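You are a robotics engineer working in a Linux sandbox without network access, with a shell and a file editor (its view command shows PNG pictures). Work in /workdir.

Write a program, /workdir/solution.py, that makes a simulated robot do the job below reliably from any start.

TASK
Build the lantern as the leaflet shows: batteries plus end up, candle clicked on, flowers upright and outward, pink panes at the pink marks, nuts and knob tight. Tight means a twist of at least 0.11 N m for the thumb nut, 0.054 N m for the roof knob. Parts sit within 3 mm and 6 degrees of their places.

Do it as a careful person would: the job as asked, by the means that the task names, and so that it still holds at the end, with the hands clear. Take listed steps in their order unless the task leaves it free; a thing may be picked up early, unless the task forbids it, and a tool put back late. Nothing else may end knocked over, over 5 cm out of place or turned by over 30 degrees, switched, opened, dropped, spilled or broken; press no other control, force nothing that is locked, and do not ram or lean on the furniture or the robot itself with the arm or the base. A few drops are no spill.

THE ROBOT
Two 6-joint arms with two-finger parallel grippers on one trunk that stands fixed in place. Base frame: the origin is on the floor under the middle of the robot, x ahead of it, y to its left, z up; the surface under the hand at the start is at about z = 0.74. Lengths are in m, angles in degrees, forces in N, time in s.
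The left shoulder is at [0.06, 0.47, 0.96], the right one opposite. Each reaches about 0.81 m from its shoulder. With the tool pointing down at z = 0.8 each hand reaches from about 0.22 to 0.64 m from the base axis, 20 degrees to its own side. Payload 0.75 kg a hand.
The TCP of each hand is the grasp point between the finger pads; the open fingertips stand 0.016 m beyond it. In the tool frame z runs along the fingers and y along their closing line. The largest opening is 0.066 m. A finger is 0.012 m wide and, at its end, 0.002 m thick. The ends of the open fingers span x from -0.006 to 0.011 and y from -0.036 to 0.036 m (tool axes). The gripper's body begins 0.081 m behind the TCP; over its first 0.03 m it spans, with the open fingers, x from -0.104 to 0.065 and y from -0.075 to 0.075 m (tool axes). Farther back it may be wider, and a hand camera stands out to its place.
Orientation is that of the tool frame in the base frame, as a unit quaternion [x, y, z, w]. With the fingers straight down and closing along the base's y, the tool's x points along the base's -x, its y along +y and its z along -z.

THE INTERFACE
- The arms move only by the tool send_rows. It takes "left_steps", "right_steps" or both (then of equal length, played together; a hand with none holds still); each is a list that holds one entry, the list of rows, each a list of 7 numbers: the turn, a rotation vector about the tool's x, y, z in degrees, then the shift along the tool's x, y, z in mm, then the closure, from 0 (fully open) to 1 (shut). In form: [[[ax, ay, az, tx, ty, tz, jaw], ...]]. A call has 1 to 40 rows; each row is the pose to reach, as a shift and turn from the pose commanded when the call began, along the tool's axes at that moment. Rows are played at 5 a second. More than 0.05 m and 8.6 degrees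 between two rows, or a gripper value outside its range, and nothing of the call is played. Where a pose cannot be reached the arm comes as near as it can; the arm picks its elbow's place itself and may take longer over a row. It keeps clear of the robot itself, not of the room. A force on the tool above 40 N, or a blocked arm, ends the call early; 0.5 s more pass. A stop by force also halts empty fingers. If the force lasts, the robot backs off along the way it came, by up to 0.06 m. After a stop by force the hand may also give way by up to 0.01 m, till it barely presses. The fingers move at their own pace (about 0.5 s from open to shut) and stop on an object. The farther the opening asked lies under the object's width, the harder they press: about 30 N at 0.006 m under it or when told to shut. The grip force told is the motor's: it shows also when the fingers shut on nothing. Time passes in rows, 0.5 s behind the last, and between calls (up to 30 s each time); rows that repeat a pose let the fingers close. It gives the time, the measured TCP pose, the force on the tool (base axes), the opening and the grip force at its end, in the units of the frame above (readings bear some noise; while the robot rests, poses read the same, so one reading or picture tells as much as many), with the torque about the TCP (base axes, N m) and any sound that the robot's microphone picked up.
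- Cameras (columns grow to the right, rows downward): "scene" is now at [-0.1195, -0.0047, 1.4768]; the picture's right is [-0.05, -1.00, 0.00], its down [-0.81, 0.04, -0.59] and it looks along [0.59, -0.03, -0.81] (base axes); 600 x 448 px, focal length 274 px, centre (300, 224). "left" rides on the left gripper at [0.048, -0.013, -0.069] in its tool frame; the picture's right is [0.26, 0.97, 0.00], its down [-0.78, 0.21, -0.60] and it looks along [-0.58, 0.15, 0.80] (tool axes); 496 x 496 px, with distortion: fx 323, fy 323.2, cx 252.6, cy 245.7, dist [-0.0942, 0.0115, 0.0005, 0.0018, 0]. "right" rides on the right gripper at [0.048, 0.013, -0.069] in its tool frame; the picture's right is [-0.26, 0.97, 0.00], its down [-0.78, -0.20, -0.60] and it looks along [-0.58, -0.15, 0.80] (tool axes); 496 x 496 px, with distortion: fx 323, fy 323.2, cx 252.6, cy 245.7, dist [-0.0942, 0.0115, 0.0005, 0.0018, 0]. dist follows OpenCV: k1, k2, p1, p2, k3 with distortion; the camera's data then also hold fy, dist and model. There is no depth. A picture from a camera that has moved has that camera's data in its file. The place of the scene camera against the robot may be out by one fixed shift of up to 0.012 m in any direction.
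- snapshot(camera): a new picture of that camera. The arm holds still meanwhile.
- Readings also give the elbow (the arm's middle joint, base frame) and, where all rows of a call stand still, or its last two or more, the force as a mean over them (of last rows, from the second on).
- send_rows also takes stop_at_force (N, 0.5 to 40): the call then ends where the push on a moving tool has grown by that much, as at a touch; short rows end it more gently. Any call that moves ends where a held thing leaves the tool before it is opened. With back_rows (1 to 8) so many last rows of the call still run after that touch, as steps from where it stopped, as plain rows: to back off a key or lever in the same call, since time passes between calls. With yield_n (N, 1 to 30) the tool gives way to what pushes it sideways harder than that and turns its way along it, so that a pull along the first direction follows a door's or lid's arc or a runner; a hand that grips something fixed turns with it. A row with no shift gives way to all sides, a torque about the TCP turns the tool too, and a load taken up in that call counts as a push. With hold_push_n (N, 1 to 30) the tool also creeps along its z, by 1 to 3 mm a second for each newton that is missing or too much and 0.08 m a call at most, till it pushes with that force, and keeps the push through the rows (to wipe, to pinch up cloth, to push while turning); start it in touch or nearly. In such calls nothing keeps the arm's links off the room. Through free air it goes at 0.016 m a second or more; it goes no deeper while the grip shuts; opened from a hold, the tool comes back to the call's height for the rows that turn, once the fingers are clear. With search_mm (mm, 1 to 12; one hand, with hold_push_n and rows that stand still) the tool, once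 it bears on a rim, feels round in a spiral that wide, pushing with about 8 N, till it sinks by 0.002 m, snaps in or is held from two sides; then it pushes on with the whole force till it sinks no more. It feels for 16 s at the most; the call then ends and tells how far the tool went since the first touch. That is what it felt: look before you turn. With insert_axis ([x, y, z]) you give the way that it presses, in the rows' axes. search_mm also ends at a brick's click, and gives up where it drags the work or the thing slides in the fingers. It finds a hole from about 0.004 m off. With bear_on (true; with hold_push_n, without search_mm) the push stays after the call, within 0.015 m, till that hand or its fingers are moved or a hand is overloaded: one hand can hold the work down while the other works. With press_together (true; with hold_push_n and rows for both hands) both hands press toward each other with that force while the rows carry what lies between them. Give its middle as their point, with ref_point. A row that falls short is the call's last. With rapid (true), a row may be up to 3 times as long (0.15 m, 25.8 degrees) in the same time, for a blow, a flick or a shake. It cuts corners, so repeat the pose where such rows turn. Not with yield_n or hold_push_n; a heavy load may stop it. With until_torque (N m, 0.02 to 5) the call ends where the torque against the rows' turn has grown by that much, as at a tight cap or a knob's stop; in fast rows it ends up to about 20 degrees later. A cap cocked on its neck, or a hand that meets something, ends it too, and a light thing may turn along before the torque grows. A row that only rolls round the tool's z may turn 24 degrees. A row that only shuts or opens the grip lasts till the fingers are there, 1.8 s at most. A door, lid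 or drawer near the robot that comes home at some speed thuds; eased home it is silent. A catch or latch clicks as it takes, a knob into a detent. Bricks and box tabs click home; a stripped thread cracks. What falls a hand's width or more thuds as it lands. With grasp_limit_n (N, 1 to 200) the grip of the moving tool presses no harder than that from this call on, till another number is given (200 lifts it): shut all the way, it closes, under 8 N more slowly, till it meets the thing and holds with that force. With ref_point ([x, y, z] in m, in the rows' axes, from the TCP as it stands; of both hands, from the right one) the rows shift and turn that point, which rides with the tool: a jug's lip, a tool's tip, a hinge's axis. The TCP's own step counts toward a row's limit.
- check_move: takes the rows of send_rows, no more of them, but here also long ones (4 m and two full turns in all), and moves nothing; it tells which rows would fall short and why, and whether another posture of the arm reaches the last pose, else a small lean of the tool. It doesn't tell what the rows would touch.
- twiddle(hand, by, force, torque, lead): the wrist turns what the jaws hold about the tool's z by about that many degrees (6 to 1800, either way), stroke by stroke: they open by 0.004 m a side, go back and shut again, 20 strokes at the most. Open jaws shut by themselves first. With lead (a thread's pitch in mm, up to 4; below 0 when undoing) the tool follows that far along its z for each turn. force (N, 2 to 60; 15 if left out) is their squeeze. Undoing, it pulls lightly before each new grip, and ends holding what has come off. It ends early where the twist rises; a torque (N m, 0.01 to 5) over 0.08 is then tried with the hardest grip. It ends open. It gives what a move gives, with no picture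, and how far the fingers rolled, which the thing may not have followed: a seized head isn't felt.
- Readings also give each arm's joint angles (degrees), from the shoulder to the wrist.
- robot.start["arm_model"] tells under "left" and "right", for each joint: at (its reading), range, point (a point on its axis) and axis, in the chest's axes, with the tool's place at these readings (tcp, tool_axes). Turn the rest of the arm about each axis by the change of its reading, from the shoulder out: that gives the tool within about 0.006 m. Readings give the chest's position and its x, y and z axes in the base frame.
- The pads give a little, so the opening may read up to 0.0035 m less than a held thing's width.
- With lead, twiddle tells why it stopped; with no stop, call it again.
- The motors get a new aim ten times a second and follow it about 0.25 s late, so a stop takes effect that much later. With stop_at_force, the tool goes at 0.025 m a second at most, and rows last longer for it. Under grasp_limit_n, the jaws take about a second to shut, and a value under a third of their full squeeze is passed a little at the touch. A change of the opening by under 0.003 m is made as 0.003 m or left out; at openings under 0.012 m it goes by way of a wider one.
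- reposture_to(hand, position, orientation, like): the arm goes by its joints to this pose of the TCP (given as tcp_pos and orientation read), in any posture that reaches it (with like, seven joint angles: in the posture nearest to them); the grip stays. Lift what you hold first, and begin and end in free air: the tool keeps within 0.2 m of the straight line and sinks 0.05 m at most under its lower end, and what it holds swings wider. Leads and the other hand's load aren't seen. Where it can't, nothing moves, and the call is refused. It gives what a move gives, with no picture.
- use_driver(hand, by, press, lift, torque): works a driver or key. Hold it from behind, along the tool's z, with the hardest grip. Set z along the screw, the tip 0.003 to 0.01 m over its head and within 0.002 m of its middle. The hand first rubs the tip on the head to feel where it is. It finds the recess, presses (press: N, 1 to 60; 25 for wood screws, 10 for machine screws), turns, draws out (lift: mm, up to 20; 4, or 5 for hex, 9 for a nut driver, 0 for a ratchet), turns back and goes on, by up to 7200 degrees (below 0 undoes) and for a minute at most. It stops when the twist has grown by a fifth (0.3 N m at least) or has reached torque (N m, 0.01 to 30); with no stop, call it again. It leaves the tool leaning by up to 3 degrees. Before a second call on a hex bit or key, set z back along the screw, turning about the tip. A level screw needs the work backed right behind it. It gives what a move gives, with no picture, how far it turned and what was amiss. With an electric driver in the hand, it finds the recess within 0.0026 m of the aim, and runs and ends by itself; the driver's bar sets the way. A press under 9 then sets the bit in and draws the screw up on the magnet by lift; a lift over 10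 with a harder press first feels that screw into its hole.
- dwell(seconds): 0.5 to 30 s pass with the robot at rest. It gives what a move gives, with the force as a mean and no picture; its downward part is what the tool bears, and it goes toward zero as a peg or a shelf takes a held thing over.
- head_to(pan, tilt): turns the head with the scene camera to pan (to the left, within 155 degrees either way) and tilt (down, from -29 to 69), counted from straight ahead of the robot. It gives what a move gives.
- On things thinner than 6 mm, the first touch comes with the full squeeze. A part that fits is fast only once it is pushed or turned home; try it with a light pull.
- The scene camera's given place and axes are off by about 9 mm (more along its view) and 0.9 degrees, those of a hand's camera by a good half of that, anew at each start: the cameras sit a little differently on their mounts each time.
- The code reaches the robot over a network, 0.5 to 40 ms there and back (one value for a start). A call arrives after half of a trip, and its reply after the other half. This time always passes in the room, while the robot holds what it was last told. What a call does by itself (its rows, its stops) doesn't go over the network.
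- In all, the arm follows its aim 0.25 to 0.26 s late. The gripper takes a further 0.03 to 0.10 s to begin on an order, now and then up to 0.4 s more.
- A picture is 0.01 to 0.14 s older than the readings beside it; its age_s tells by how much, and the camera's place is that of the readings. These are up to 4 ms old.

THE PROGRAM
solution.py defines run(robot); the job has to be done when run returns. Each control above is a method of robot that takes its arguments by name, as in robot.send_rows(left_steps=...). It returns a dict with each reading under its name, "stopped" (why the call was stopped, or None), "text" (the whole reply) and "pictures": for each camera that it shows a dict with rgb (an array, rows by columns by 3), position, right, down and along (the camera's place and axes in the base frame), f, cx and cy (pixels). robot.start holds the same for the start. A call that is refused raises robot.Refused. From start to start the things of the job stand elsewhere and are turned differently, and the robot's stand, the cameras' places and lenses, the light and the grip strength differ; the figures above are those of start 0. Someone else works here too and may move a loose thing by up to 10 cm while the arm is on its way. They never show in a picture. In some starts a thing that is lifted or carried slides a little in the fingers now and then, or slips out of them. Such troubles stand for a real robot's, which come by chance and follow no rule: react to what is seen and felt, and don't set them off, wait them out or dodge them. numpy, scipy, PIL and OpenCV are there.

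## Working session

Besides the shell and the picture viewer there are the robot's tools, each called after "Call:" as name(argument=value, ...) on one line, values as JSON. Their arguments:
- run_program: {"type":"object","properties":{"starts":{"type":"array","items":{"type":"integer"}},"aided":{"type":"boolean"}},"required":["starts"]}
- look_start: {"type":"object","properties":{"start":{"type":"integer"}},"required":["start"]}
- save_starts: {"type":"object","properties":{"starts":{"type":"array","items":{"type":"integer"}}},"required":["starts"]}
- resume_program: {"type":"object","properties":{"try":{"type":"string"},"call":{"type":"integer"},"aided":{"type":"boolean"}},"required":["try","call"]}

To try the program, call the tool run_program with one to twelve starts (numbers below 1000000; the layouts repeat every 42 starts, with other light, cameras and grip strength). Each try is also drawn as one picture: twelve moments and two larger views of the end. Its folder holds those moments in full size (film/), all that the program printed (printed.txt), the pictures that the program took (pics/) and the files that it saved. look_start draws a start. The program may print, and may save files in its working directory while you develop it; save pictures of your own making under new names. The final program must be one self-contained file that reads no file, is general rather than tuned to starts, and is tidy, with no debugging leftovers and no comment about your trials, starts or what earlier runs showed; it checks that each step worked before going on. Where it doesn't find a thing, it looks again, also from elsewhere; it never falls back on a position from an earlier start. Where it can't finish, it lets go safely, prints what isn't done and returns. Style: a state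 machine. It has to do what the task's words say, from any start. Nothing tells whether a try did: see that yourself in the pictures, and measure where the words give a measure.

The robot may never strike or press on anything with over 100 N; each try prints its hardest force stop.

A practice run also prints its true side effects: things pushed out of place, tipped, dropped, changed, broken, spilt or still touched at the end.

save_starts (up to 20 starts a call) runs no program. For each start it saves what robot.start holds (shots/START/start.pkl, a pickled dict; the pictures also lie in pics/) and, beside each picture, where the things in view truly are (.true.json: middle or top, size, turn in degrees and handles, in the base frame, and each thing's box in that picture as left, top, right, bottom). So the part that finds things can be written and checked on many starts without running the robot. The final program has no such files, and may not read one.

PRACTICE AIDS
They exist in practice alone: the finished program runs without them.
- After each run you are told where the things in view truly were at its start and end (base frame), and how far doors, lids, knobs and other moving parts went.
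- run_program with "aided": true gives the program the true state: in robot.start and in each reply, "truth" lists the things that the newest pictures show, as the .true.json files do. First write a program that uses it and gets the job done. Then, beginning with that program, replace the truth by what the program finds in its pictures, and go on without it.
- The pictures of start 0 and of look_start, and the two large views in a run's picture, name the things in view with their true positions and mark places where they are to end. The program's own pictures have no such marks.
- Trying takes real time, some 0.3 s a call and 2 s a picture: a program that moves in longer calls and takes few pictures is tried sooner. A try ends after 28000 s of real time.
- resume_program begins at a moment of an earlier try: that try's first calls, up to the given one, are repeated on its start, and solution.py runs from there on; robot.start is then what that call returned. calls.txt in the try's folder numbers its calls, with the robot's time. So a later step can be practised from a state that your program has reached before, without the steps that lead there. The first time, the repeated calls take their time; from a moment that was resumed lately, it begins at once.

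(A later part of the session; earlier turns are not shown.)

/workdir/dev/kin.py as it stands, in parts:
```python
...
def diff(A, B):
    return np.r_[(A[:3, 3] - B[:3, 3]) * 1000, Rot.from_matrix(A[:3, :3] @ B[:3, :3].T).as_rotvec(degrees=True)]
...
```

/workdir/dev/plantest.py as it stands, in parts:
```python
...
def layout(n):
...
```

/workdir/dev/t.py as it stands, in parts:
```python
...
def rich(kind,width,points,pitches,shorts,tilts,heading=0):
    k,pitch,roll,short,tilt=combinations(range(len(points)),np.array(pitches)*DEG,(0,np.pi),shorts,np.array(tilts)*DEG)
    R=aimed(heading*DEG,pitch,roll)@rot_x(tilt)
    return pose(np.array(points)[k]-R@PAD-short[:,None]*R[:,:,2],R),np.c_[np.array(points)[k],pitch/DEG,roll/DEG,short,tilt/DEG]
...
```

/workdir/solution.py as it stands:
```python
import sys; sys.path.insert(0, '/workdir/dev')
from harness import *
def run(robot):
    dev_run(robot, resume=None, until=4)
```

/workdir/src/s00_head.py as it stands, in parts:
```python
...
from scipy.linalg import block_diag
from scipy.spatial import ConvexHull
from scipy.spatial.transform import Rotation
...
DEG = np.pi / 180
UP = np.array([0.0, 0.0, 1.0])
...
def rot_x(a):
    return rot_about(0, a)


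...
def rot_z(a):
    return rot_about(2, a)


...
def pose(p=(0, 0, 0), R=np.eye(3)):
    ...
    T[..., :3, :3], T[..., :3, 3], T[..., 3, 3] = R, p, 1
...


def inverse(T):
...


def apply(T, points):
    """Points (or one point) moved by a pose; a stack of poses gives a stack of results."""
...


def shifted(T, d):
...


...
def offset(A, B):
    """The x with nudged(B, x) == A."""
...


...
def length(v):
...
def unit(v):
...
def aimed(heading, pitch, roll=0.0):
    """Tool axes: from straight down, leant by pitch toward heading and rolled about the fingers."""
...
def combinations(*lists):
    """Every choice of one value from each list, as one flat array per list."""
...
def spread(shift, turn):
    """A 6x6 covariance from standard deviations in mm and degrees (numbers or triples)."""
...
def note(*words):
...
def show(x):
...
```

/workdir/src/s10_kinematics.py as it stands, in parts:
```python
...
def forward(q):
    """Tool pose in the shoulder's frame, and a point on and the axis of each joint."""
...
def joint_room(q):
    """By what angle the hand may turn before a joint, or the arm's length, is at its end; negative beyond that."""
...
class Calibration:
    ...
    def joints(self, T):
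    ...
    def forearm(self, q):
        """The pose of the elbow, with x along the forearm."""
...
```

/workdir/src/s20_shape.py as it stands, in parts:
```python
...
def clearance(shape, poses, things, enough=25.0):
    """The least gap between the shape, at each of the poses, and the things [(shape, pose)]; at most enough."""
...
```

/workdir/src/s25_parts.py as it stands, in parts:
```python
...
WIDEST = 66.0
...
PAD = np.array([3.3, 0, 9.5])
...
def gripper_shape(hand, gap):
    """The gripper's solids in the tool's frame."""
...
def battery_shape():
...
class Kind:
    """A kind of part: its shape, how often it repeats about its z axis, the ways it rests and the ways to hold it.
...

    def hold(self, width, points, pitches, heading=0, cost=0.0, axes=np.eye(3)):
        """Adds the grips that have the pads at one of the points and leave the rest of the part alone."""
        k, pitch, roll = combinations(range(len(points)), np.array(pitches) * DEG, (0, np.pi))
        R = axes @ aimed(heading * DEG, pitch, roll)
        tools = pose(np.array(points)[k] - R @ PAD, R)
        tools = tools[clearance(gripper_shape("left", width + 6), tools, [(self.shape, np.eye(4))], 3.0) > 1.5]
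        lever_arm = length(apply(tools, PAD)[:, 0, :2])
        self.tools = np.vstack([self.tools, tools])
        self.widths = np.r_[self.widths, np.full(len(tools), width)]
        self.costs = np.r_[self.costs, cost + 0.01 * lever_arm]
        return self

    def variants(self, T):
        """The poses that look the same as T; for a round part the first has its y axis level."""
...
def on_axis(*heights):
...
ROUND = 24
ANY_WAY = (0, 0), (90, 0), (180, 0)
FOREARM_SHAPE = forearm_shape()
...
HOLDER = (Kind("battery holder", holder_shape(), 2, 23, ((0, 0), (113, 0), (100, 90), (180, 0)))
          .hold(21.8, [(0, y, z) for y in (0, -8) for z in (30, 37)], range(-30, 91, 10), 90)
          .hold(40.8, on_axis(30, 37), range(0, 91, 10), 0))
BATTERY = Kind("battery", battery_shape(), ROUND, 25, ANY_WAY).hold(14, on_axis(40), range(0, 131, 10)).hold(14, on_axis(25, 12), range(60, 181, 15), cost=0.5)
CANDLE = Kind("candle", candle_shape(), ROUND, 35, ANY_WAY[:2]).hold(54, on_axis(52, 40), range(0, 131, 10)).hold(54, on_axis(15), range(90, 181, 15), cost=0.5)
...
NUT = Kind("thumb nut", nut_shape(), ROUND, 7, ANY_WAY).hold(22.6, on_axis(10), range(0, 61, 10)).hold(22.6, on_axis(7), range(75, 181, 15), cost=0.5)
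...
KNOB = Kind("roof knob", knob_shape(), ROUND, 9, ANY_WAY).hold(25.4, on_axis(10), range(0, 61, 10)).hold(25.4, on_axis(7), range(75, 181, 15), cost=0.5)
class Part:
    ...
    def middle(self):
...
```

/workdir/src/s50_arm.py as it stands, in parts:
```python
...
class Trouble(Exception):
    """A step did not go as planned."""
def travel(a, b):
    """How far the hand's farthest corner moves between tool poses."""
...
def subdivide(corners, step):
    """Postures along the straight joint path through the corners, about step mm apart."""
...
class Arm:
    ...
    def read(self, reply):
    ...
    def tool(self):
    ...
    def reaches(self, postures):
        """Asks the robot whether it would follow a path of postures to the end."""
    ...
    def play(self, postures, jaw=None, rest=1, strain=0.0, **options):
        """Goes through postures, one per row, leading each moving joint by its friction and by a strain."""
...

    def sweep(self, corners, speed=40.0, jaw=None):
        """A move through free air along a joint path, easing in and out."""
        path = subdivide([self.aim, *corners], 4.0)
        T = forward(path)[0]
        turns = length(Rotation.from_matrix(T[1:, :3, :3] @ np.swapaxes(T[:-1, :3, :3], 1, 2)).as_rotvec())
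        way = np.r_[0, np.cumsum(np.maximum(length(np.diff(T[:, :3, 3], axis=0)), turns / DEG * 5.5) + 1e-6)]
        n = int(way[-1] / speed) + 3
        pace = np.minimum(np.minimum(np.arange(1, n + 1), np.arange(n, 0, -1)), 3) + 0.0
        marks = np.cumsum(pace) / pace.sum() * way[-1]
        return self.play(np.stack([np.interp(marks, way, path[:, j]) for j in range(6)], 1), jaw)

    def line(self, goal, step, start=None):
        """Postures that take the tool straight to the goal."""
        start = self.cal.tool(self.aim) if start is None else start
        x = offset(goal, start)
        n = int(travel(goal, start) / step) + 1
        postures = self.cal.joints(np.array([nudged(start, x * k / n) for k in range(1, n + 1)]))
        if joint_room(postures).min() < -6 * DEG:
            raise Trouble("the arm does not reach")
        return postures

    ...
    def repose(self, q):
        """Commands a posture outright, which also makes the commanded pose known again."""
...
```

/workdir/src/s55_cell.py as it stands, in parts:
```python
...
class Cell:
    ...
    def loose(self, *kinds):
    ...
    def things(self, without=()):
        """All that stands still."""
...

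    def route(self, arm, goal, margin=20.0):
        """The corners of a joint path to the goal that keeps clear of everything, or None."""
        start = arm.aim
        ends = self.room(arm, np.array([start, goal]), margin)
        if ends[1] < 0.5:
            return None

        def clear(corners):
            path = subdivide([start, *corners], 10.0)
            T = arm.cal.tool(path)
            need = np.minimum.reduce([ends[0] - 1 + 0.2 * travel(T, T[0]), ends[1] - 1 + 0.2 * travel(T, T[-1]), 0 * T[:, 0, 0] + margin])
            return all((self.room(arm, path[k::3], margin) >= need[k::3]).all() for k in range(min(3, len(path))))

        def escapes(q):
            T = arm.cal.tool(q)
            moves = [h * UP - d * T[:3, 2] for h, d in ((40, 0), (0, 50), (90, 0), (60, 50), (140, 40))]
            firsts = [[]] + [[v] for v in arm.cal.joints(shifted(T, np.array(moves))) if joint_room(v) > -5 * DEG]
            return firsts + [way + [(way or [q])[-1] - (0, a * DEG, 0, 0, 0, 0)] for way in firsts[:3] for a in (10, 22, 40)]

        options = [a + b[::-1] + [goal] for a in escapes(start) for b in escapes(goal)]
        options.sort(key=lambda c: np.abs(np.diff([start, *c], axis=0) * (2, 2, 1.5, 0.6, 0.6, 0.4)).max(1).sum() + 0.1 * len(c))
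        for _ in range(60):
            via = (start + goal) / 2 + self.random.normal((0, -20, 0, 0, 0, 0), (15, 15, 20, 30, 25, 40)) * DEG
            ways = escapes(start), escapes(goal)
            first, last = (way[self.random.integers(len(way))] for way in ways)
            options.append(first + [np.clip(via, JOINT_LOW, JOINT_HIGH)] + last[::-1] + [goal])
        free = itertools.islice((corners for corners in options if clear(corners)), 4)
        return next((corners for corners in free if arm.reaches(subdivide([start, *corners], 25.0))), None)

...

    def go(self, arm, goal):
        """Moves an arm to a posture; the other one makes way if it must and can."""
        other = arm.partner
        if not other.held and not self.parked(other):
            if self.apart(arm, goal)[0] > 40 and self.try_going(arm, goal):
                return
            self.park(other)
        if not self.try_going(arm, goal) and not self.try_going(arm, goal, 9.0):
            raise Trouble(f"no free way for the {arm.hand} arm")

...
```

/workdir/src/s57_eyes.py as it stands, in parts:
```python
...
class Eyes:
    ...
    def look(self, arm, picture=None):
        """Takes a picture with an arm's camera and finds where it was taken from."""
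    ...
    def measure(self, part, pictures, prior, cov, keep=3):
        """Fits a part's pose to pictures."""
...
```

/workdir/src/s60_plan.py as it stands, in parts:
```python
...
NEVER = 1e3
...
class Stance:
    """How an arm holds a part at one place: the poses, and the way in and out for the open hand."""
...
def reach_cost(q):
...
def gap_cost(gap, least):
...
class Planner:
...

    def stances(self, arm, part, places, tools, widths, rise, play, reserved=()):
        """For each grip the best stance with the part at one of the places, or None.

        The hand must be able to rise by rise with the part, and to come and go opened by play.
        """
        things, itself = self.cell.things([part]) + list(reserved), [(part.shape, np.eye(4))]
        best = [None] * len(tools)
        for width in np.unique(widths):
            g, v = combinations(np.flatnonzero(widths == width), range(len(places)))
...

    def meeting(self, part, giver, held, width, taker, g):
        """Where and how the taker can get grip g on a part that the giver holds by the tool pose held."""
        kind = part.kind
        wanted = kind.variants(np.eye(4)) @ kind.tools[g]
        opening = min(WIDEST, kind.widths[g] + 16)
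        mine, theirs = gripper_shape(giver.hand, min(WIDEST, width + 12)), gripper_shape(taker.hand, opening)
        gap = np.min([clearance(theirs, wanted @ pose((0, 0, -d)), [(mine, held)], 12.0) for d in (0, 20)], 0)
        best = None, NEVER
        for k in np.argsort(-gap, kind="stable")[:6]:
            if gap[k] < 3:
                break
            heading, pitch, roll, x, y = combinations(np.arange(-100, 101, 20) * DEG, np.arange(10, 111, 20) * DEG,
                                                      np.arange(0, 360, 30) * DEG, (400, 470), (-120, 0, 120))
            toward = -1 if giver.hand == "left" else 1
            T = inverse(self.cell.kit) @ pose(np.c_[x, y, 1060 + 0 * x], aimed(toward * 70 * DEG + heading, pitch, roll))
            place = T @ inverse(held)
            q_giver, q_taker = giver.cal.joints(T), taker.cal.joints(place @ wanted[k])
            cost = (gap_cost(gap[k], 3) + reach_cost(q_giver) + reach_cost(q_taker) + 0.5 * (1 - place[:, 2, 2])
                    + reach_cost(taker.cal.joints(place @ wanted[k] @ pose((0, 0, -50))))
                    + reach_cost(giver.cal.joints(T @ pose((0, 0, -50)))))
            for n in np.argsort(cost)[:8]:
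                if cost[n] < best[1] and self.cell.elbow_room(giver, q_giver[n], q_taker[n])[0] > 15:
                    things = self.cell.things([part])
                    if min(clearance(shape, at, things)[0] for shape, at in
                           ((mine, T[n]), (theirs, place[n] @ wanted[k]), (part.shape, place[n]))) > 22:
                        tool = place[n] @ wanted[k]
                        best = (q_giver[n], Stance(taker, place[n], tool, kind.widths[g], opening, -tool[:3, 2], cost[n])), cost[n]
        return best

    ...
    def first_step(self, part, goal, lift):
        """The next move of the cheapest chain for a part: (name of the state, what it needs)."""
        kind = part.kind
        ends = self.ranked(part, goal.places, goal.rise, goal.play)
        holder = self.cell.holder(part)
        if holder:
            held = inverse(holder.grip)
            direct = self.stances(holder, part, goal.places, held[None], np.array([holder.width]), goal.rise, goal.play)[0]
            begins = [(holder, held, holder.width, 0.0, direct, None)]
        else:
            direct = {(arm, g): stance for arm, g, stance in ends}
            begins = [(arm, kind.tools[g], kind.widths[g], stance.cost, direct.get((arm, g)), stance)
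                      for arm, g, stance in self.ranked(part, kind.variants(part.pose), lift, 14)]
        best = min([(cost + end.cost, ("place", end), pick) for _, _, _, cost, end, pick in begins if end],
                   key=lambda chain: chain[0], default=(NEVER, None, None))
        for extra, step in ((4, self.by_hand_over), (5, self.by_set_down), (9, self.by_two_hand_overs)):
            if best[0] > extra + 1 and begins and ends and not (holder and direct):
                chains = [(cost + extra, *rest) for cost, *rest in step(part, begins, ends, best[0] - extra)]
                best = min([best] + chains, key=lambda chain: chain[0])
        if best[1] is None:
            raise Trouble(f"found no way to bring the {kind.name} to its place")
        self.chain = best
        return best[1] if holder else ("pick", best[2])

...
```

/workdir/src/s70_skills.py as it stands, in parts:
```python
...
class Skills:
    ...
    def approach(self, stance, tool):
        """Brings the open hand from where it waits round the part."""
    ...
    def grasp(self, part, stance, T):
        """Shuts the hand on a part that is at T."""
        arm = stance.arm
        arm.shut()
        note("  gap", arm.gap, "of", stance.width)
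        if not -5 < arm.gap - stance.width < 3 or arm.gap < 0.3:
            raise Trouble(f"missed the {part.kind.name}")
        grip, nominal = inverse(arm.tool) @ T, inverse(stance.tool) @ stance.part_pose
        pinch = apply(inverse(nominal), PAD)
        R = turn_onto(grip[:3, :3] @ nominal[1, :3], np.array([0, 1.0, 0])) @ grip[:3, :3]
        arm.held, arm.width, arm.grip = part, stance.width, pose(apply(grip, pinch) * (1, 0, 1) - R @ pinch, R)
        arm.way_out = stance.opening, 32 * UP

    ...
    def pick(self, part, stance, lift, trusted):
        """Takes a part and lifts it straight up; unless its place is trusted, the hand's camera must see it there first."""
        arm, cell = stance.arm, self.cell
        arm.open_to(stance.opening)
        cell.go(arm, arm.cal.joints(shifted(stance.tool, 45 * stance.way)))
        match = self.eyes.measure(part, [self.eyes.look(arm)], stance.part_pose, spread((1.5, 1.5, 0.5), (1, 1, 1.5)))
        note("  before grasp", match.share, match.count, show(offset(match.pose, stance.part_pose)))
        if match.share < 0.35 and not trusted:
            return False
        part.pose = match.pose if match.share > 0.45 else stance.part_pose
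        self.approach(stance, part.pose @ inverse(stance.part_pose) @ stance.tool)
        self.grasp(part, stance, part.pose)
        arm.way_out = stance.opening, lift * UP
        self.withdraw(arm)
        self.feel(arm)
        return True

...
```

```bash
cd /workdir/dev; cat > t2.py <<'E'
from plantest import *
import s58_find; s58_find.note=lambda *a:None
exec(open('t.py').read().split('for n in')[0].split('\n',2)[2])
for n in map(int,sys.argv[1:]):
    b=layout(n); cell=b.cell
    for p in cell.loose(BATTERY,HOLDER):
        if p.pose is None or p.middle[0]<120: continue
        lying=p.pose[2,2]<.5
        if p.kind is BATTERY:
          tools,desc=rich(BATTERY,14,on_axis(7,25,43) if lying else on_axis(44),range(0,181,10) if lying else range(0,121,7),(2,),(0,) if lying else (-12,0,12))
          ok=clearance(gripper_shape('left',20),tools,[(BATTERY.shape,np.eye(4))],3.)>1.5; tools,desc=tools[ok],desc[ok]; W=np.full(len(tools),14)
        else: tools,W=HOLDER.tools,HOLDER.widths; desc=np.c_[0*W,0*W,W]
        print(n,p.kind.name,p.middle.round(),'lying' if lying else '',p.pose[:3,2].round(2),p.pose[:3,0].round(2))
        things0=cell.things; allt=cell.things([p]); arm=cell.arms[int(p.middle[1]<0)]
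        names={id(cell.racks[0]):'racks',id(cell.ground[0]):'ground',id(cell.fixed[-1][0]):'leaflet'}
        for label,out in [('all',[t for t in allt if t is not cell.ground])]+[(names.get(id(t[0]),str(t[1][:2,3].round())),[t]) for t in allt if length(t[1][:2,3]-p.middle[:2])<200 or id(t[0]) in names]:
            cell.things=lambda without=(): [t for t in allt if all(t is not o for o in out)]
            for arm in cell.arms:
              r=b.planner.stances(arm,p,p.kind.variants(p.pose),tools,W,30,10)
              best=sorted([(s.cost,g) for g,s in enumerate(r) if s])[:1]
              for c,g in best: print('    without',label,arm.hand,round(c,1),desc[g][2:],r[g].tool[:3,2],'room',joint_room(arm.cal.joints(r[g].tool))/DEG)
        cell.things=things0
E
python t2.py 9 12 33 38 41 40
```

```text
9 battery [ 143. -133.   -4.] lying [-1.  0.  0.] [-0.  0. -1.]
12 battery [ 144. -111.   -4.] lying [1. 0. 0.] [ 0.  0. -1.]
    without all right 4.9 [ 25. 130. 180.   2.   0.] [ 0.64 -0.   -0.77] room 4.1247024314445735
    without [  75. -180.] right 4.9 [ 25. 130. 180.   2.   0.] [ 0.64 -0.   -0.77] room 4.1247024314445735
33 battery holder [ 168. -333.   12.]  [0. 0. 1.] [0.86 0.52 0.  ]
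    without all right 0.3 [40.8] [ 0.43  0.26 -0.87] room 19.013052221619127
    without racks right 0.7 [40.8] [ 0.15  0.09 -0.98] room 10.06791811799547
    without ground right 0.7 [40.8] [ 0.15  0.09 -0.98] room 10.06791811799547
    without leaflet right 0.7 [40.8] [ 0.15  0.09 -0.98] room 10.06791811799547
    without [   5. -310.] right 0.7 [40.8] [ 0.15  0.09 -0.98] room 10.06791811799547
    without [  75. -180.] right 0.7 [40.8] [ 0.15  0.09 -0.98] room 10.06791811799547
    without [  75. -310.] right 0.3 [40.8] [ 0.43  0.26 -0.87] room 19.013052221619127
33 battery [143. -80.  -4.] lying [-1.  0.  0.] [-0.  0. -1.]
    without all right 4.0 [25. 50.  0.  2.  0.] [ 0.64  0.   -0.77] room 6.925317703202392
    without ground right 4.2 [ 25.  70. 180.   2.   0.] [ 0.34  0.24 -0.91] room 4.2099521636862605
    without [0. 0.] right 5.2 [ 25.  60. 180.   2.   0.] [ 0.5   0.   -0.87] room 3.18924208939254
38 battery [128.  75.  14.]  [0. 0. 1.] [-0.53 -0.85  0.  ]
    without all left 1.7 [ 44.  56.   0.   2. -12.] [ 0.8  -0.25 -0.55] room 5.000544806975329
    without [ 65. 150.] left 2.5 [ 44.  49.   0.   2. -12.] [ 0.53 -0.55 -0.64] room 4.841891379966517
41 battery [128. 138.  14.]  [0. 0. 1.] [-1.   -0.02  0.  ]
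    without all left 1.3 [44. 49.  0.  2.  0.] [ 0.54 -0.52 -0.66] room 6.479825859463746
40 battery holder [ 152. -317.   12.]  [0. 0. 1.] [-0.77 -0.64  0.  ]
    without all right 0.4 [40.8] [ 0.49  0.41 -0.77] room 14.747278126410407
    without [  75. -310.] right 0.4 [40.8] [ 0.49  0.41 -0.77] room 14.747278126410407
```

```bash
cd /workdir/src; python - <<'E'
def sub(f,a,b):
    s=open(f).read(); assert s.count(a)==1,(f,a,s.count(a)); open(f,'w').write(s.replace(a,b))
def between(f,a,z,b):
    s=open(f).read(); i=s.index(a); j=s.index(z,i); open(f,'w').write(s[:i]+b+s[j:])
# routes
between('s55_cell.py','    def route(self','    def go(self','''    def escapes(self, arm, q, margin):
        """Ways out from a posture, as (corners, room at the end): none, and straight ones that get no tighter."""
        T, here = arm.cal.tool(q), self.room(arm, q[None], margin)[0]
        ways, back = [([], here)], -T[:3, 2]
        for direction in (UP, back, unit(UP + back), unit(back * (1, 1, 0.1))):
            line = arm.cal.joints(shifted(T, np.arange(10, 171, 10)[:, None] * direction))
            line = line[np.cumprod(joint_room(line) > -4 * DEG) > 0]
            room = self.room(arm, line, margin) if len(line) else np.zeros(0)
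            room = room[np.cumprod(room > max(here - 1.5, min(here, 0.5))) > 0]
            free = [k for k in range(3, len(room)) if room[k] >= margin] or list(range(len(room)))[-1:]
            ways += [(list(line[k % 3:k + 1:3]), room[k]) for k in free[:7:6]]
        return ways

    def route(self, arm, goal, margin=20.0):
        """The corners of a joint path to the goal that keeps clear of everything, or None."""
        start = arm.aim
        outs, ins = self.escapes(arm, start, margin), self.escapes(arm, goal, margin)
        if ins[0][1] < 0.5:
            return None

        def clear(out, vias, way_in):
            path = subdivide([([start] + out[0])[-1], *vias, ([goal] + way_in[0])[-1]], 10.0)
            T = arm.cal.tool(path)
            need = np.minimum(np.minimum(out[1] - 1 + 0.2 * travel(T, T[0]), way_in[1] - 1 + 0.2 * travel(T, T[-1])), margin)
            return all((self.room(arm, path[k::3], margin) >= need[k::3]).all() for k in range(min(3, len(path))))

        def corners(out, vias, way_in):
            return out[0] + vias + way_in[0][::-1] + [goal]

        def effort(option):
            steps = np.diff([start, *corners(*option)], axis=0) * (2, 2, 1.5, 0.6, 0.6, 0.4)
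            return np.abs(steps).max(1).sum() - 0.03 * (option[0][1] + option[2][1])

        options = []
        for out, way_in, lift in itertools.product(outs, ins, (0, 12, 30)):
            ends = ([start] + out[0])[-1], ([goal] + way_in[0])[-1]
            options.append((out, [q - (0, lift * DEG, 0, 0, 0, 0) for q in ends if lift], way_in))
        options.sort(key=effort)
        for _ in range(80):
            via = (start + goal) / 2 + self.random.normal((0, -20, 0, 0, 0, 0), (15, 15, 20, 30, 25, 40)) * DEG
            out, way_in = (ways[self.random.integers(len(ways))] for ways in (outs, ins))
            options.append((out, [np.clip(via, JOINT_LOW, JOINT_HIGH)], way_in))
        free = itertools.islice((corners(*option) for option in options if clear(*option)), 4)
        return next((way for way in free if arm.reaches(subdivide([start, *way], 25.0))), None)

    def try_going(self, arm, goal, margin=20.0):
        """Moves an arm to a posture round all that is in the way, if there is such a way; it goes slowly where room is scarce."""
        if arm.astray and self.room(arm, arm.q[None])[0] > 15:
            arm.repose(arm.q)
        corners = self.route(arm, goal, margin)
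        if not corners:
            return False
        path = subdivide([arm.aim, *corners], 4.0)
        room = minimum_filter1d(np.repeat(self.room(arm, path[::3]), 3)[:len(path)], 9)
        stopped = arm.sweep(path, np.clip(2 * room - 2, 6, 28.0 if arm.held else 40.0))
        if stopped:
            raise Trouble(f"the {arm.hand} arm was stopped: {stopped}")
        return True

''')
sub('s00_head.py','from scipy.spatial import ConvexHull','from scipy.ndimage import minimum_filter1d\nfrom scipy.spatial import ConvexHull')
between('s50_arm.py','    def sweep(self','    def line(self','''    def sweep(self, path, speeds):
        """A move through free air along postures, each passed at its speed in mm a row, easing in and out."""
        T = forward(path)[0]
        turns = length(Rotation.from_matrix(T[1:, :3, :3] @ np.swapaxes(T[:-1, :3, :3], 1, 2)).as_rotvec())
        way = np.r_[0, np.cumsum(np.maximum(length(np.diff(T[:, :3, 3], axis=0)), turns / DEG * 5.5) / speeds[1:] + 1e-6)]
        n = int(way[-1]) + 3
        pace = np.minimum(np.minimum(np.arange(1, n + 1), np.arange(n, 0, -1)), 3) + 0.0
        marks = np.cumsum(pace) / pace.sum() * way[-1]
        return self.play(np.stack([np.interp(marks, way, path[:, j]) for j in range(6)], 1))

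''')
# hand-over: closed fingers too
sub('s60_plan.py','''        gap = np.min([clearance(theirs, wanted @ pose((0, 0, -d)), [(mine, held)], 12.0) for d in (0, 20)], 0)
''','''        giving = [(gripper_shape(giver.hand, width), held), (mine, held), (mine, held @ pose((0, 0, -15)))]
        gap = np.min([clearance(gripper_shape(taker.hand, kind.widths[g]), wanted, giving, 12.0)]
                     + [clearance(theirs, wanted @ pose((0, 0, -d)), giving[:1], 12.0) for d in (0, 10, 25)], 0)
''')
sub('s70_skills.py','if not -5 < arm.gap - stance.width < 3 or','if not -5 < arm.gap - stance.width < 2 or')
E
grep -n "sweep(" *.py
```

```text
s50_arm.py:143:    def sweep(self, path, speeds):
s55_cell.py:133:        stopped = arm.sweep(path, np.clip(2 * room - 2, 6, 28.0 if arm.held else 40.0))
```

```bash
cd /workdir/src; cat > /workdir/dev/ed.py <<'E'
def sub(f,a,b):
    f='/workdir/src/'+f; s=open(f).read(); assert s.count(a)==1,(f,a,s.count(a)); open(f,'w').write(s.replace(a,b))
def between(f,a,z,b):
    f='/workdir/src/'+f; s=open(f).read(); i=s.index(a); j=s.index(z,i); open(f,'w').write(s[:i]+b+s[j:])
E
cd /workdir/dev; python - <<'E'
from ed import *
sub('s25_parts.py','''heading=0, cost=0.0, axes=np.eye(3)):
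        """Adds the grips that have the pads at one of the points and leave the rest of the part alone."""''','''heading=0, cost=0.0, short=0.0):
        """Adds the grips that have the pads at one of the points, or short of it, and leave the rest of the part alone."""''')
sub('s25_parts.py','''R = axes @ aimed(heading * DEG, pitch, roll)
        tools = pose(np.array(points)[k] - R @ PAD, R)''','''R = aimed(heading * DEG, pitch, roll)
        tools = pose(np.array(points)[k] - R @ (PAD + short * UP), R)''')
sub('s25_parts.py','''BATTERY = Kind("battery", battery_shape(), ROUND, 25, ANY_WAY).hold(14, on_axis(40), range(0, 131, 10)).hold(14, on_axis(25, 12), range(60, 181, 15), cost=0.5)''',
'''BATTERY = (Kind("battery", battery_shape(), ROUND, 25, ANY_WAY).hold(14, on_axis(42), range(0, 141, 10), short=1)
           .hold(14, on_axis(25), range(30, 151, 10), cost=0.3, short=1.5).hold(14, on_axis(8), range(45, 181, 15), cost=0.5, short=1))''')
sub('s25_parts.py','''.hold(40.8, on_axis(30, 37), range(0, 91, 10), 0))''','''.hold(40.8, on_axis(30, 39), range(0, 91, 10), 0))''')
sub('s25_parts.py','''[(0, y, z) for y in (0, -8) for z in (30, 37)]''','''[(0, y, z) for y in (0, -12) for z in (30, 39)]''')
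between('s60_plan.py','    def stances(self','    def meeting(self','''    def stances(self, arm, part, places, tools, widths, rise, play, askew=False):
        """For each grip the best stance with the part at one of the places, or None.

        The hand must be able to rise by rise with the part, and to come and go opened by play; its tips may brush the ground.
        If the places are askew, the part lies as it was seen until the fingers turn it.
        """
        things = [(thing[0], shifted(thing[1], -2 * UP)) if thing is self.cell.ground else thing for thing in self.cell.things([part])]
        around, itself = things + [(part.shape, part.pose)] * askew, [(part.shape, np.eye(4))]
        best = [None] * len(tools)
        for width in np.unique(widths):
            g, v = combinations(np.flatnonzero(widths == width), range(len(places)))
            T = places[v] @ tools[g]
            heights = np.linspace(0, rise, int(rise / 30) + 2)
            cost = np.max([reach_cost(arm.cal.joints(shifted(T, h * UP))) for h in (0, rise)], 0)
            g, v, T, cost = (a[cost < NEVER] for a in (g, v, T, cost))
            opening = min(WIDEST, width + play)
            hand, gap = gripper_shape(arm.hand, opening), np.full(len(T), 14.0)
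            gap = np.minimum(gap, clearance(FOREARM_SHAPE, arm.cal.forearm(arm.cal.joints(T)), things, 22.0) - 8) if len(T) else gap
            for shape, h in [(hand, 0)] + [(gripper_shape(arm.hand, width), h) for h in heights[1:]]:
                k = np.flatnonzero(gap > 0)
                if len(k):
                    gap[k] = np.minimum(gap[k], clearance(shape, shifted(T[k], h * UP), things if h else around, 14.0) + (h > 0))
            g, v, T, cost, gap = (a[gap > 0] for a in (g, v, T, cost, gap))
            if not len(T):
                continue
            upward = unit(UP - T[:, 2, 1:2] * T[:, :3, 1])
            for way in (-T[:, :3, 2], unit(upward - T[:, :3, 2]), upward):
                free = gap
                for d in (12, 25, 45):
                    free = np.minimum(free, clearance(hand, shifted(T, d * way), around, 14.0) + 0.05 * d)
                free = np.where(clearance(hand, inverse(places[v]) @ shifted(T, 45 * way), itself, 8.0) < 2, -1, free)
                total = np.maximum(cost, reach_cost(arm.cal.joints(shifted(T, 45 * way)))) + gap_cost(free, 0.5) + 1.5 * askew
                for k in np.flatnonzero(total < NEVER):
                    if best[g[k]] is None or total[k] < best[g[k]].cost - 0.05:
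                        best[g[k]] = Stance(arm, places[v[k]], T[k], width, opening, way[k], total[k])
        return best

    def ranked(self, part, places, rise, play, askew=False):
        """(arm, number of the grip, stance) for all grips that serve at one of the places, best first."""
        kind, found = part.kind, []
        for arm in self.cell.arms:
            for g, stance in enumerate(self.stances(arm, part, places, kind.tools, kind.widths, rise, play, askew)):
                if stance:
                    stance.cost += kind.costs[g] / 2
                    found.append((arm, g, stance))
        return sorted(found, key=lambda entry: entry[2].cost)

    def takes(self, part, lift=30.0):
        """The ranked grips on a part where it lies; failing easy ones, also those that turn or tip a light part into line."""
        kind = part.kind
        found = self.ranked(part, kind.variants(part.pose), lift, 14)
        if kind in (BATTERY, HOLDER, NUT, KNOB) and not (found and found[0][2].cost < 4):
            if kind is HOLDER or abs(part.pose[2, 2]) < 0.5:
                places = [kind.variants(pose(part.middle, rot_z(a * DEG)) @ pose(-part.middle) @ part.pose) for a in (-24, -12, 12, 24)]
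            else:
                pinch = np.median(apply(kind.tools, PAD)[:, 0], axis=0) if kind is not BATTERY else np.array([0, 0, 25 + 17 * part.pose[2, 2]])
                places = [kind.variants(part.pose) @ pose(pinch, rot_x(a * DEG)) @ pose(-pinch) for a in (-12, 12)]
            found += self.ranked(part, np.vstack(places), lift, 20, True)
        return sorted(found, key=lambda entry: entry[2].cost)

    def effort(self, part):
        """The cost of the easiest grip on a part where it lies."""
        return min([stance.cost for _, _, stance in self.takes(part)[:1]] + [30])

''')
sub('s60_plan.py',"for arm, g, stance in self.ranked(part, kind.variants(part.pose), lift, 14)]","for arm, g, stance in self.takes(part, lift)]")
between('s70_skills.py','        match = self.eyes.measure(part, [self.eyes.look(arm)], stance.part_pose','        arm.way_out = stance.opening, lift * UP','''        match = self.eyes.measure(part, [self.eyes.look(arm)], part.pose, spread((1.5, 1.5, 0.5), (1, 1, 1.5)))
        note("  before grasp", match.share, match.count, show(offset(match.pose, part.pose)))
        if match.share < 0.35 and not trusted:
            return False
        moved = match.pose @ inverse(part.pose) if match.share > 0.45 else np.eye(4)
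        part.pose = moved @ part.pose
        self.approach(stance, moved @ stance.tool)
        self.grasp(part, stance, moved @ stance.part_pose)
''')
E
time python plantest.py 2 9 12 33 38 39 41 40 25 4 13 30 34 0| grep -v ^leaflet | cut -c1-150
```

```text
2 lder:3.6pR tery:8.2hR tery:11.9pL ndle:5.8hR post:0.9pL post:5.8hL post:0.6pL post:1.0pL pane:7.3hR pane:0.8pR pane:4.2pR pane:0.7pR rame:1.0pL  nut
9 lder:8.2hR tery:1.4pR tery:FAIL[ 143. -133.   -4.] ndle:1.4pR post:1.9pL post:6.6hL post:0.7pL post:1.6pL pane:14.7hR pane:1.5pR pane:9.0hR pane:1.4
12 lder:3.2pR tery:FAIL[ 98. 144.  25.] tery:FAIL[ 144. -111.   -4.] ndle:1.4pR post:0.9pL post:5.8hL post:0.6pL post:1.0pL pane:7.3hR pane:0.8pR pane
33 lder:1.7pR tery:0.7pR tery:6.2pR ndle:5.9hR post:2.0pL post:5.6hL post:0.7pL post:1.6pL pane:2.5pR pane:0.5pR pane:1.3pR pane:0.6pR rame:1.3pL  nut
38 lder:4.1pL tery:1.5pL tery:FAIL[128.  75.  14.] ndle:1.4pR post:1.9pL post:6.6hL post:0.7pL post:1.6pL pane:14.7hR pane:1.5pR pane:9.0hR pane:1.4pR
39 lder:3.3pR tery:1.0pR tery:6.1pL ndle:1.4pR post:0.9pL post:5.8hL post:0.6pL post:1.0pL pane:7.3hR pane:0.8pR pane:4.2pR pane:0.7pR rame:1.0pL  nut
41 lder:4.4pR tery:2.7pL tery:FAIL[128. 138.  14.] ndle:1.4pR post:6.4pL post:5.8hL post:0.8pL post:4.4pL pane:14.2hR pane:0.8pR pane:2.1pR pane:1.0pR
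40 lder:FAIL[ 152. -317.   12.] tery:1.4pR tery:1.5pL ndle:1.5pR post:1.9pL post:6.6hL post:0.7pL post:1.6pL pane:14.7hR pane:1.5pR pane:9.0hR pane:1.
25 lder:6.5pR tery:0.7pL tery:9.4pL ndle:1.4pR post:0.9pL post:5.8hL post:0.6pL post:1.0pL pane:7.3hR pane:0.8pR pane:4.2pR pane:0.7pR rame:1.0pL  nut
4 lder:3.4pR tery:1.0pR tery:5.0pR ndle:1.4pR post:0.9pL post:5.8hL post:0.6pL post:1.0pL pane:7.3hR pane:0.8pR pane:4.2pR pane:0.7pR rame:1.0pL  nut:
13 lder:2.9pL tery:1.0pR tery:6.0pR ndle:1.6pR post:0.9pL post:5.8hL post:0.6pL post:1.0pL pane:7.3hR pane:0.8pR pane:4.2pR pane:0.7pR rame:1.0pL  nut
30 lder:3.6pR tery:2.8pR tery:7.7pL ndle:1.4pR post:0.9pL post:5.8hL post:0.6pL post:1.0pL pane:7.3hR pane:0.8pR pane:4.2pR pane:0.7pR rame:1.0pL  nut
34 lder:5.3pR tery:2.8pL tery:5.4pL ndle:1.6pR post:6.4pL post:5.8hL post:0.8pL post:4.7pL pane:14.2hR pane:0.8pR pane:2.1pR pane:1.0pR rame:2.3pL  nu
0 lder:9.7sR ndle:1.9pR post:0.9pL post:5.8hL post:0.6pL post:1.0pL pane:7.3hR pane:0.8pR pane:4.2pR pane:0.7pR rame:1.0pL  nut:2.3pR  nut:1.9pR  nut:
real	1m23.732s
user	1m33.644s
sys	0m0.284s
```

```bash
cd /workdir; sed -i 's/until=4/until=None/' solution.py
```

```text
(no output)
```

Call:
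run_program(starts=[1,7,22])

```text
start 1: the program ran to its end; ended at 631 s after 525 calls; force stops 0; side effects: none; picture: runs/038_start1/film.png
truly, at the start (base frame, m): battery holder middle [0.258, -0.101, 0.765], turned -89.0 degrees; battery middle [0.291, -0.039, 0.776], turned 176.0 degrees; corner post middle [0.545, 0.15, 0.811], turned -90.0 degrees; corner post middle [0.545, 0.21, 0.811], turned -90.0 degrees; corner post middle [0.545, 0.27, 0.811], turned -90.0 degrees; corner post middle [0.545, 0.33, 0.811], turned -90.0 degrees; pink flower pane middle [0.553, -0.18, 0.807], turned -90.0 degrees; blue flower pane middle [0.553, -0.31, 0.807], turned -90.0 degrees; pink flower pane middle [0.483, -0.18, 0.807], turned -90.0 degrees; blue flower pane middle [0.483, -0.31, 0.807], turned -90.0 degrees; top frame middle [0.39, 0.3, 0.768], turned -90.0 degrees; lantern roof middle [0.313, 0.142, 0.778], turned -176.0 degrees; candle middle [0.428, -0.239, 0.778], turned -64.0 degrees; thumb nut middle [0.386, -0.107, 0.757], turned -4.0 degrees; thumb nut middle [0.339, -0.163, 0.757], turned 40.0 degrees; thumb nut middle [0.294, -0.258, 0.757], turned 10.0 degrees
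truly, at the end (base frame, m): battery holder middle [0.41, -0.35, 0.774], turned -90.0 degrees; battery middle [0.291, -0.038, 0.776], turned 176.0 degrees; battery middle [0.523, -0.208, 0.776], turned 62.0 degrees; corner post middle [0.545, 0.151, 0.811], turned -90.0 degrees; corner post middle [0.545, 0.211, 0.811], turned -90.0 degrees; corner post middle [0.545, 0.271, 0.811], turned -90.0 degrees; corner post middle [0.545, 0.331, 0.811], turned -90.0 degrees; pink flower pane middle [0.553, -0.179, 0.807], turned -90.0 degrees; blue flower pane middle [0.553, -0.309, 0.807], turned -90.0 degrees; pink flower pane middle [0.483, -0.179, 0.807], turned -90.0 degrees; blue flower pane middle [0.483, -0.309, 0.807], turned -90.0 degrees; top frame middle [0.39, 0.301, 0.768], turned -90.0 degrees; lantern roof middle [0.313, 0.143, 0.778], turned -176.0 degrees; candle middle [0.428, -0.238, 0.778], turned -64.0 degrees; thumb nut middle [0.386, -0.106, 0.757], turned -4.0 degrees; thumb nut middle [0.339, -0.162, 0.757], turned 40.0 degrees
15.06  -9.87 -11.36]
  hover miss [3.67 0.07 5.13] [-6.78  0.63 -0.  ]
  entered [4.5  0.3  8.95]
  entered [ 0.83 -1.12  9.65]
  entered [-7.95  8.34 10.07]
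Trouble: the battery holder does not go in
[447] recover battery holder
  in hand [0.56] [-0.15 -0.21  0.22  0.37  0.11 -0.25] wide [{'r': None, 'b': 77}] [ 15.67 -10.48 -11.95]
[450] plan battery holder
  chain 2.55 place right
[450] place battery holder
  in hand [0.56 0.5 ] [-0.27 -0.07 -0.12 -0.36 -0.06  0.08] wide [{'r': None, 'b': 76}, {'r': None, 'b': 65}] [ 15.77 -10.47 -12.02]
  hover miss [2.01 0.91 5.09] [-5.74 -2.58 -0.  ]
  entered [-0.69  0.6   8.32]
  entered [-0.39  0.87  8.41]
  entered [0.07 1.02 8.74]
  in hand [0.56 0.5 ] [ 0.31 -0.17  0.14  0.2  -0.49 -0.81] wide [{'r': None, 'b': 77}, {'r': None, 'b': 66}] [ 16.68 -10.51 -12.73]
  hover miss [2.83 1.86 5.37] [-2.66 -3.68 -0.  ]
  entered [1.13 0.2  9.01]
  entered [1.85 0.24 9.32]
  entered [ 1.36 -0.47  9.53]
  in hand [0.56 0.61] [-0.04  0.15  0.07 -0.16  0.41  0.86] wide [{'r': None, 'b': 77}, {'r': None, 'b': 65}] [ 17.62 -11.92 -13.82]
  hover miss [2.64 0.5  4.99] [-4.03 -2.29 -0.  ]
  entered [3.24 2.01 8.3 ]
  entered [ 0.25 -1.68  9.09]
  entered [2.36 0.05 8.29]
  in hand [0.55 0.64] [ 0.38  0.1   0.    0.   -0.31  0.06] wide [{'r': None, 'b': 76}, {'r': None, 'b': 63}] [ 18.84 -14.11 -15.4 ]
Trouble: the right hand is held back by something
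[494] recover battery holder
  in hand [0.63] [ 0.22 -0.06  0.05  0.26 -0.01 -0.29] wide [{'r': None, 'b': 77}] [ 18.85 -14.26 -15.43]
[498] plan battery holder
  chain 7.13 set_down right
[498] set_down battery holder
  in hand [0.69] [-0.25 -0.13 -0.15 -0.04 -0.02 -0.83] wide [{'r': None, 'b': None}] [ 18.85 -14.26 -15.43]
  hover miss [-0.44  0.09  1.15] [-1.24  0.38  0.  ]
[509] inspect battery holder
  seen [-100. -350.   23.] [('lder', 31, 40, 1, 0), ('lder', 31, 40, 1, 0), ('lder', 14, 41, 0, 0), ('lder', 15, 24, 0, 179)]
Trouble: the battery holder is not where it was
[518] recover battery holder
[520] search battery holder
Trouble: the right arm cannot withdraw
[520] recover battery holder
[522] search battery holder
Trouble: the right arm cannot withdraw
[522] give_up battery holder
[522] finish battery holder
Not done: battery holder, battery, battery, candle, corner post, corner post, corner post, corner post, pink pane, blue pane, blue pane, pink pane, top frame, thumb nut, thumb nut, thumb nut, thumb nut, roof, roof knob
calls 525 time 1669 cpu 88 MB 176 goals left 19

start 7: the program ran to its end; ended at 517 s after 356 calls; force stops 0; side effects: none; picture: runs/038_start7/film.png
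truly, at the start (base frame, m): battery holder middle [0.422, -0.167, 0.774], turned 137.0 degrees; battery middle [0.498, 0.195, 0.776], turned 55.0 degrees; battery middle [0.263, -0.291, 0.765], turned -14.0 degrees; corner post middle [0.545, 0.15, 0.811], turned -90.0 degrees; corner post middle [0.545, 0.21, 0.811], turned -90.0 degrees; corner post middle [0.545, 0.27, 0.811], turned -90.0 degrees; corner post middle [0.545, 0.33, 0.811], turned -90.0 degrees; pink flower pane middle [0.553, -0.18, 0.807], turned -90.0 degrees; blue flower pane middle [0.553, -0.31, 0.807], turned -90.0 degrees; pink flower pane middle [0.483, -0.18, 0.807], turned -90.0 degrees; blue flower pane middle [0.483, -0.31, 0.807], turned -90.0 degrees; top frame middle [0.39, 0.3, 0.768], turned -90.0 degrees; lantern roof middle [0.385, 0.155, 0.778], turned -90.0 degrees; candle middle [0.405, -0.245, 0.793], turned 90.0 degrees; thumb nut middle [0.251, -0.113, 0.746], turned 43.0 degrees; thumb nut middle [0.28, -0.204, 0.757], turned 27.0 degrees
truly, at the end (base frame, m): corner post middle [0.545, 0.151, 0.811], turned -90.0 degrees; corner post middle [0.545, 0.211, 0.811], turned -90.0 degrees; corner post middle [0.545, 0.271, 0.811], turned -90.0 degrees; corner post middle [0.545, 0.331, 0.811], turned -97.0 degrees; pink flower pane middle [0.553, -0.179, 0.807], turned -90.0 degrees; blue flower pane middle [0.553, -0.309, 0.807], turned -90.0 degrees; pink flower pane middle [0.483, -0.179, 0.807], turned -90.0 degrees; blue flower pane middle [0.483, -0.309, 0.807], turned -90.0 degrees; top frame middle [0.39, 0.301, 0.768], turned -90.0 degrees; lantern roof middle [0.385, 0.156, 0.778], turned -90.0 degrees; candle middle [0.491, 0.025, 0.819], turned 165.0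 degrees; thumb nut middle [0.251, -0.113, 0.746], turned 43.0 degrees; thumb nut middle [0.28, -0.203, 0.757], turned 27.0 degrees; thumb nut middle [0.325, -0.249, 0.757], turned 90.0 degrees; thumb nut middle [0.331, -0.296, 0.757], turned 157.0 degrees; roof knob middle [0.439, -0.334, 0.76], turned -142.0 degrees
, 89)]
[291] plan candle
  chain 1.41 place right
[291] pick candle
  before grasp 0.73 189 [ 0.09 -0.06  0.01 -0.08 -0.02  0.  ]
  approach miss [ 0.03  0.12 -1.01]
  gap 53.2 of 54.0
  in hand [0.77] [ 0.17 -0.05 -0.1  -0.18  0.21  0.51] wide [{'r': None, 'b': None}] [ 8.76 22.8  -0.24]
[301] plan candle
  chain 1.01 place right
[301] place candle
  in hand [0.69 0.64] [ 0.1   0.13  0.19  0.05 -0.33 -0.13] wide [{'r': None, 'b': 76}, {'r': 78, 'b': 70}] [ 8.74 22.62 -0.28]
  hover miss [-0.28  0.02 -1.54] [1.46 1.72 0.  ]
  entered [ 1.79 -0.98 -5.07]
  down [0.88 1.31 0.8 ]
  press 8 [ 0.48  0.04 -1.41] [-1.9 -2.2 12.7]
   !! call 318 heard: snap
  press 14 [ 0.28  0.18 -2.35] [ 0.7  0.7 18.9]
[321] verify candle
  seat (array([0.73, 0.62]), array([ 1.65,  1.69, -0.48, -0.16,  0.1 ,  0.01]))
  seat (array([0.7 , 0.66]), array([ 1.8 ,  1.81, -0.26, -0.13, -0.18, -0.  ]))
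  seated [-0.89 -0.79 -0.26 -0.13 -0.18 -0.12] base [11.44 25.21 -0.17]
[331] advance candle
[331] choose 
  time 775 cpu 46
[331] inspect corner post
  seen [ 65. 330.  60.] [('post', 79, 77, 2, 0), ('post', 79, 77, 2, 0), ('post', 79, 87, 2, 0), ('post', 79, 73, 2, 0)]
[337] plan corner post
  chain 0.8 place left
[337] pick corner post
  before grasp 0.86 174 [ 0.15 -0.05 -0.06  0.36 -0.09 -0.39]
  approach miss [ 0.29  1.25 -0.41]
  gap 21.1 of 22.0
   !! call 345 stopped: stopped in row 7 (left hand): the held thing left the tool; the commanded pose is now the measured one
Trouble: the corner post slipped out of the fingers
[345] recover corner post
Trouble: the corner post slipped out of the fingers
[346] recover corner post
Trouble: the corner post slipped out of the fingers
[347] recover corner post
Trouble: the corner post slipped out of the fingers
[348] recover corner post
Trouble: the corner post slipped out of the fingers
[349] recover corner post
Trouble: the corner post slipped out of the fingers
[350] recover corner post
Trouble: the corner post slipped out of the fingers
[351] recover corner post
Trouble: the corner post slipped out of the fingers
[352] recover corner post
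Trouble: the corner post slipped out of the fingers
[353] recover corner post
Trouble: the corner post slipped out of the fingers
[354] give_up corner post
[354] finish corner post
Not done: corner post, corner post, corner post, corner post, pink pane, blue pane, blue pane, pink pane, top frame, thumb nut, thumb nut, thumb nut, thumb nut, roof, roof knob
calls 356 time 810 cpu 47 MB 176 goals left 15

start 22: the program ran to its end; ended at 336 s after 225 calls; force stops 0; side effects: none; picture: runs/038_start22/film.png
truly, at the start (base frame, m): battery holder middle [0.405, -0.15, 0.774], turned -90.0 degrees; battery middle [0.304, -0.149, 0.776], turned 156.0 degrees; battery middle [0.308, 0.085, 0.776], turned 73.0 degrees; corner post middle [0.545, 0.15, 0.811], turned -90.0 degrees; corner post middle [0.545, 0.21, 0.811], turned -90.0 degrees; corner post middle [0.545, 0.27, 0.811], turned -90.0 degrees; corner post middle [0.545, 0.33, 0.811], turned -90.0 degrees; pink flower pane middle [0.553, -0.18, 0.807], turned -90.0 degrees; blue flower pane middle [0.553, -0.31, 0.807], turned -90.0 degrees; pink flower pane middle [0.483, -0.18, 0.807], turned -90.0 degrees; blue flower pane middle [0.483, -0.31, 0.807], turned -90.0 degrees; top frame middle [0.39, 0.3, 0.768], turned -90.0 degrees; lantern roof middle [0.407, 0.148, 0.778], turned 86.0 degrees; candle middle [0.401, -0.249, 0.778], turned -81.0 degrees; thumb nut middle [0.349, -0.085, 0.757], turned -34.0 degrees; thumb nut middle [0.284, -0.186, 0.757], turned 21.0 degrees
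truly, at the end (base frame, m): battery holder middle [0.49, 0.019, 0.79], turned 81.0 degrees; battery middle [0.492, 0.028, 0.801], turned 24.0 degrees; corner post middle [0.546, 0.152, 0.811], turned -90.0 degrees; corner post middle [0.546, 0.212, 0.811], turned -90.0 degrees; corner post middle [0.546, 0.272, 0.811], turned -90.0 degrees; corner post middle [0.547, 0.332, 0.811], turned -90.0 degrees; pink flower pane middle [0.554, -0.178, 0.807], turned -90.0 degrees; blue flower pane middle [0.554, -0.308, 0.807], turned -90.0 degrees; pink flower pane middle [0.484, -0.178, 0.807], turned -90.0 degrees; blue flower pane middle [0.484, -0.308, 0.807], turned -90.0 degrees; top frame middle [0.391, 0.302, 0.768], turned -90.0 degrees; lantern roof middle [0.408, 0.15, 0.778], turned 86.0 degrees; candle middle [0.433, 0.043, 0.8], turned -88.0 degrees; thumb nut middle [0.35, -0.083, 0.757], turned -34.0 degrees; thumb nut middle [0.285, -0.184, 0.757], turned 21.0 degrees; thumb nut middle [0.326, -0.248, 0.757], turned 90.0 degrees
n hand [0.59 0.7 ] [ 0.63  0.11 -1.08 -0.08 -0.76  0.07] wide [{'r': None, 'b': 81}, {'r': None, 'b': 60}] [0.18 0.04 0.  ]
  hover miss [-0.1   0.23 -0.85] [ 1.25 -0.61  0.  ]
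  entered [ 0.42 -1.78 -7.84]
  down [-0.59 -0.08 19.44]
[159] verify battery
  seat (array([0.91, 0.87]), array([ 0.57, -0.42, -0.76,  0.26, -0.24, -0.  ]))
  seated [ 0.88 -0.33 -0.76  0.26 -0.24  0.02] base [-0.13 -0.05 -0.02]
[161] advance battery
[161] choose 
  time 267 cpu 31
[161] inspect candle
  seen [ -71. -248.   27.] [('ndle', 65, 99, 2, 89), ('ndle', 65, 99, 2, 89), ('ndle', 65, 98, 2, 89), ('ndle', 52, 74, 2, 89)]
[170] plan candle
  chain 1.26 place right
[170] pick candle
  before grasp 0.78 181 [-0.08 -0.05  0.02 -0.01  0.09  0.01]
  approach miss [0.89 0.37 0.37]
  gap 53.1 of 54.0
  in hand [0.78] [-0.33  0.07 -0.05 -0.03  0.25  0.07] wide [{'r': None, 'b': None}] [-0.08 -0.07 -0.02]
[181] plan candle
  chain 0.99 place right
[181] place candle
  in hand [0.74 0.62] [ 0.03  0.02  0.14  0.01  0.03 -0.01] wide [{'r': None, 'b': None}, {'r': 74, 'b': 59}] [-0.04 -0.01 -0.02]
  hover miss [-0.28  0.05 -1.5 ] [ 1.91 -0.21  0.  ]
  entered [ 0.41  1.71 -4.36]
  down [ 7.31 10.56 33.83]
  press 8 [-0.48  0.34 -0.1 ] [ -6.9 -10.1  14.8]
  press 14 [ 0.05 -0.86 -1.16] [-10.9 -13.3  25. ]
  press 20 [ 0.08 -0.98 -1.56] [-6.7 -9.1 29.1]
  press 25 [-1.78 -2.72 -8.84] [-2.3 -4.1 29. ]
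  press 30 [ -2.41  -8.33 -23.9 ] [ 3.9  3.5 25.5]
   !! call 201 stopped: stopped in row 3 (right hand): the held thing left the tool; the commanded pose is now the measured one
Trouble: the candle slipped out of the fingers
[201] recover candle
Trouble: the candle slipped out of the fingers
[203] recover candle
Trouble: the candle slipped out of the fingers
[205] recover candle
Trouble: the candle slipped out of the fingers
[207] recover candle
Trouble: the candle slipped out of the fingers
[209] recover candle
Trouble: the candle slipped out of the fingers
[211] recover candle
Trouble: the candle slipped out of the fingers
[213] recover candle
Trouble: the candle slipped out of the fingers
[215] recover candle
Trouble: the candle slipped out of the fingers
[217] recover candle
Trouble: the candle slipped out of the fingers
[219] give_up candle
[221] finish candle
Not done: candle, corner post, corner post, corner post, corner post, pink pane, blue pane, blue pane, pink pane, top frame, thumb nut, thumb nut, thumb nut, thumb nut, roof, roof knob
calls 225 time 429 cpu 34 MB 168 goals left 16
```

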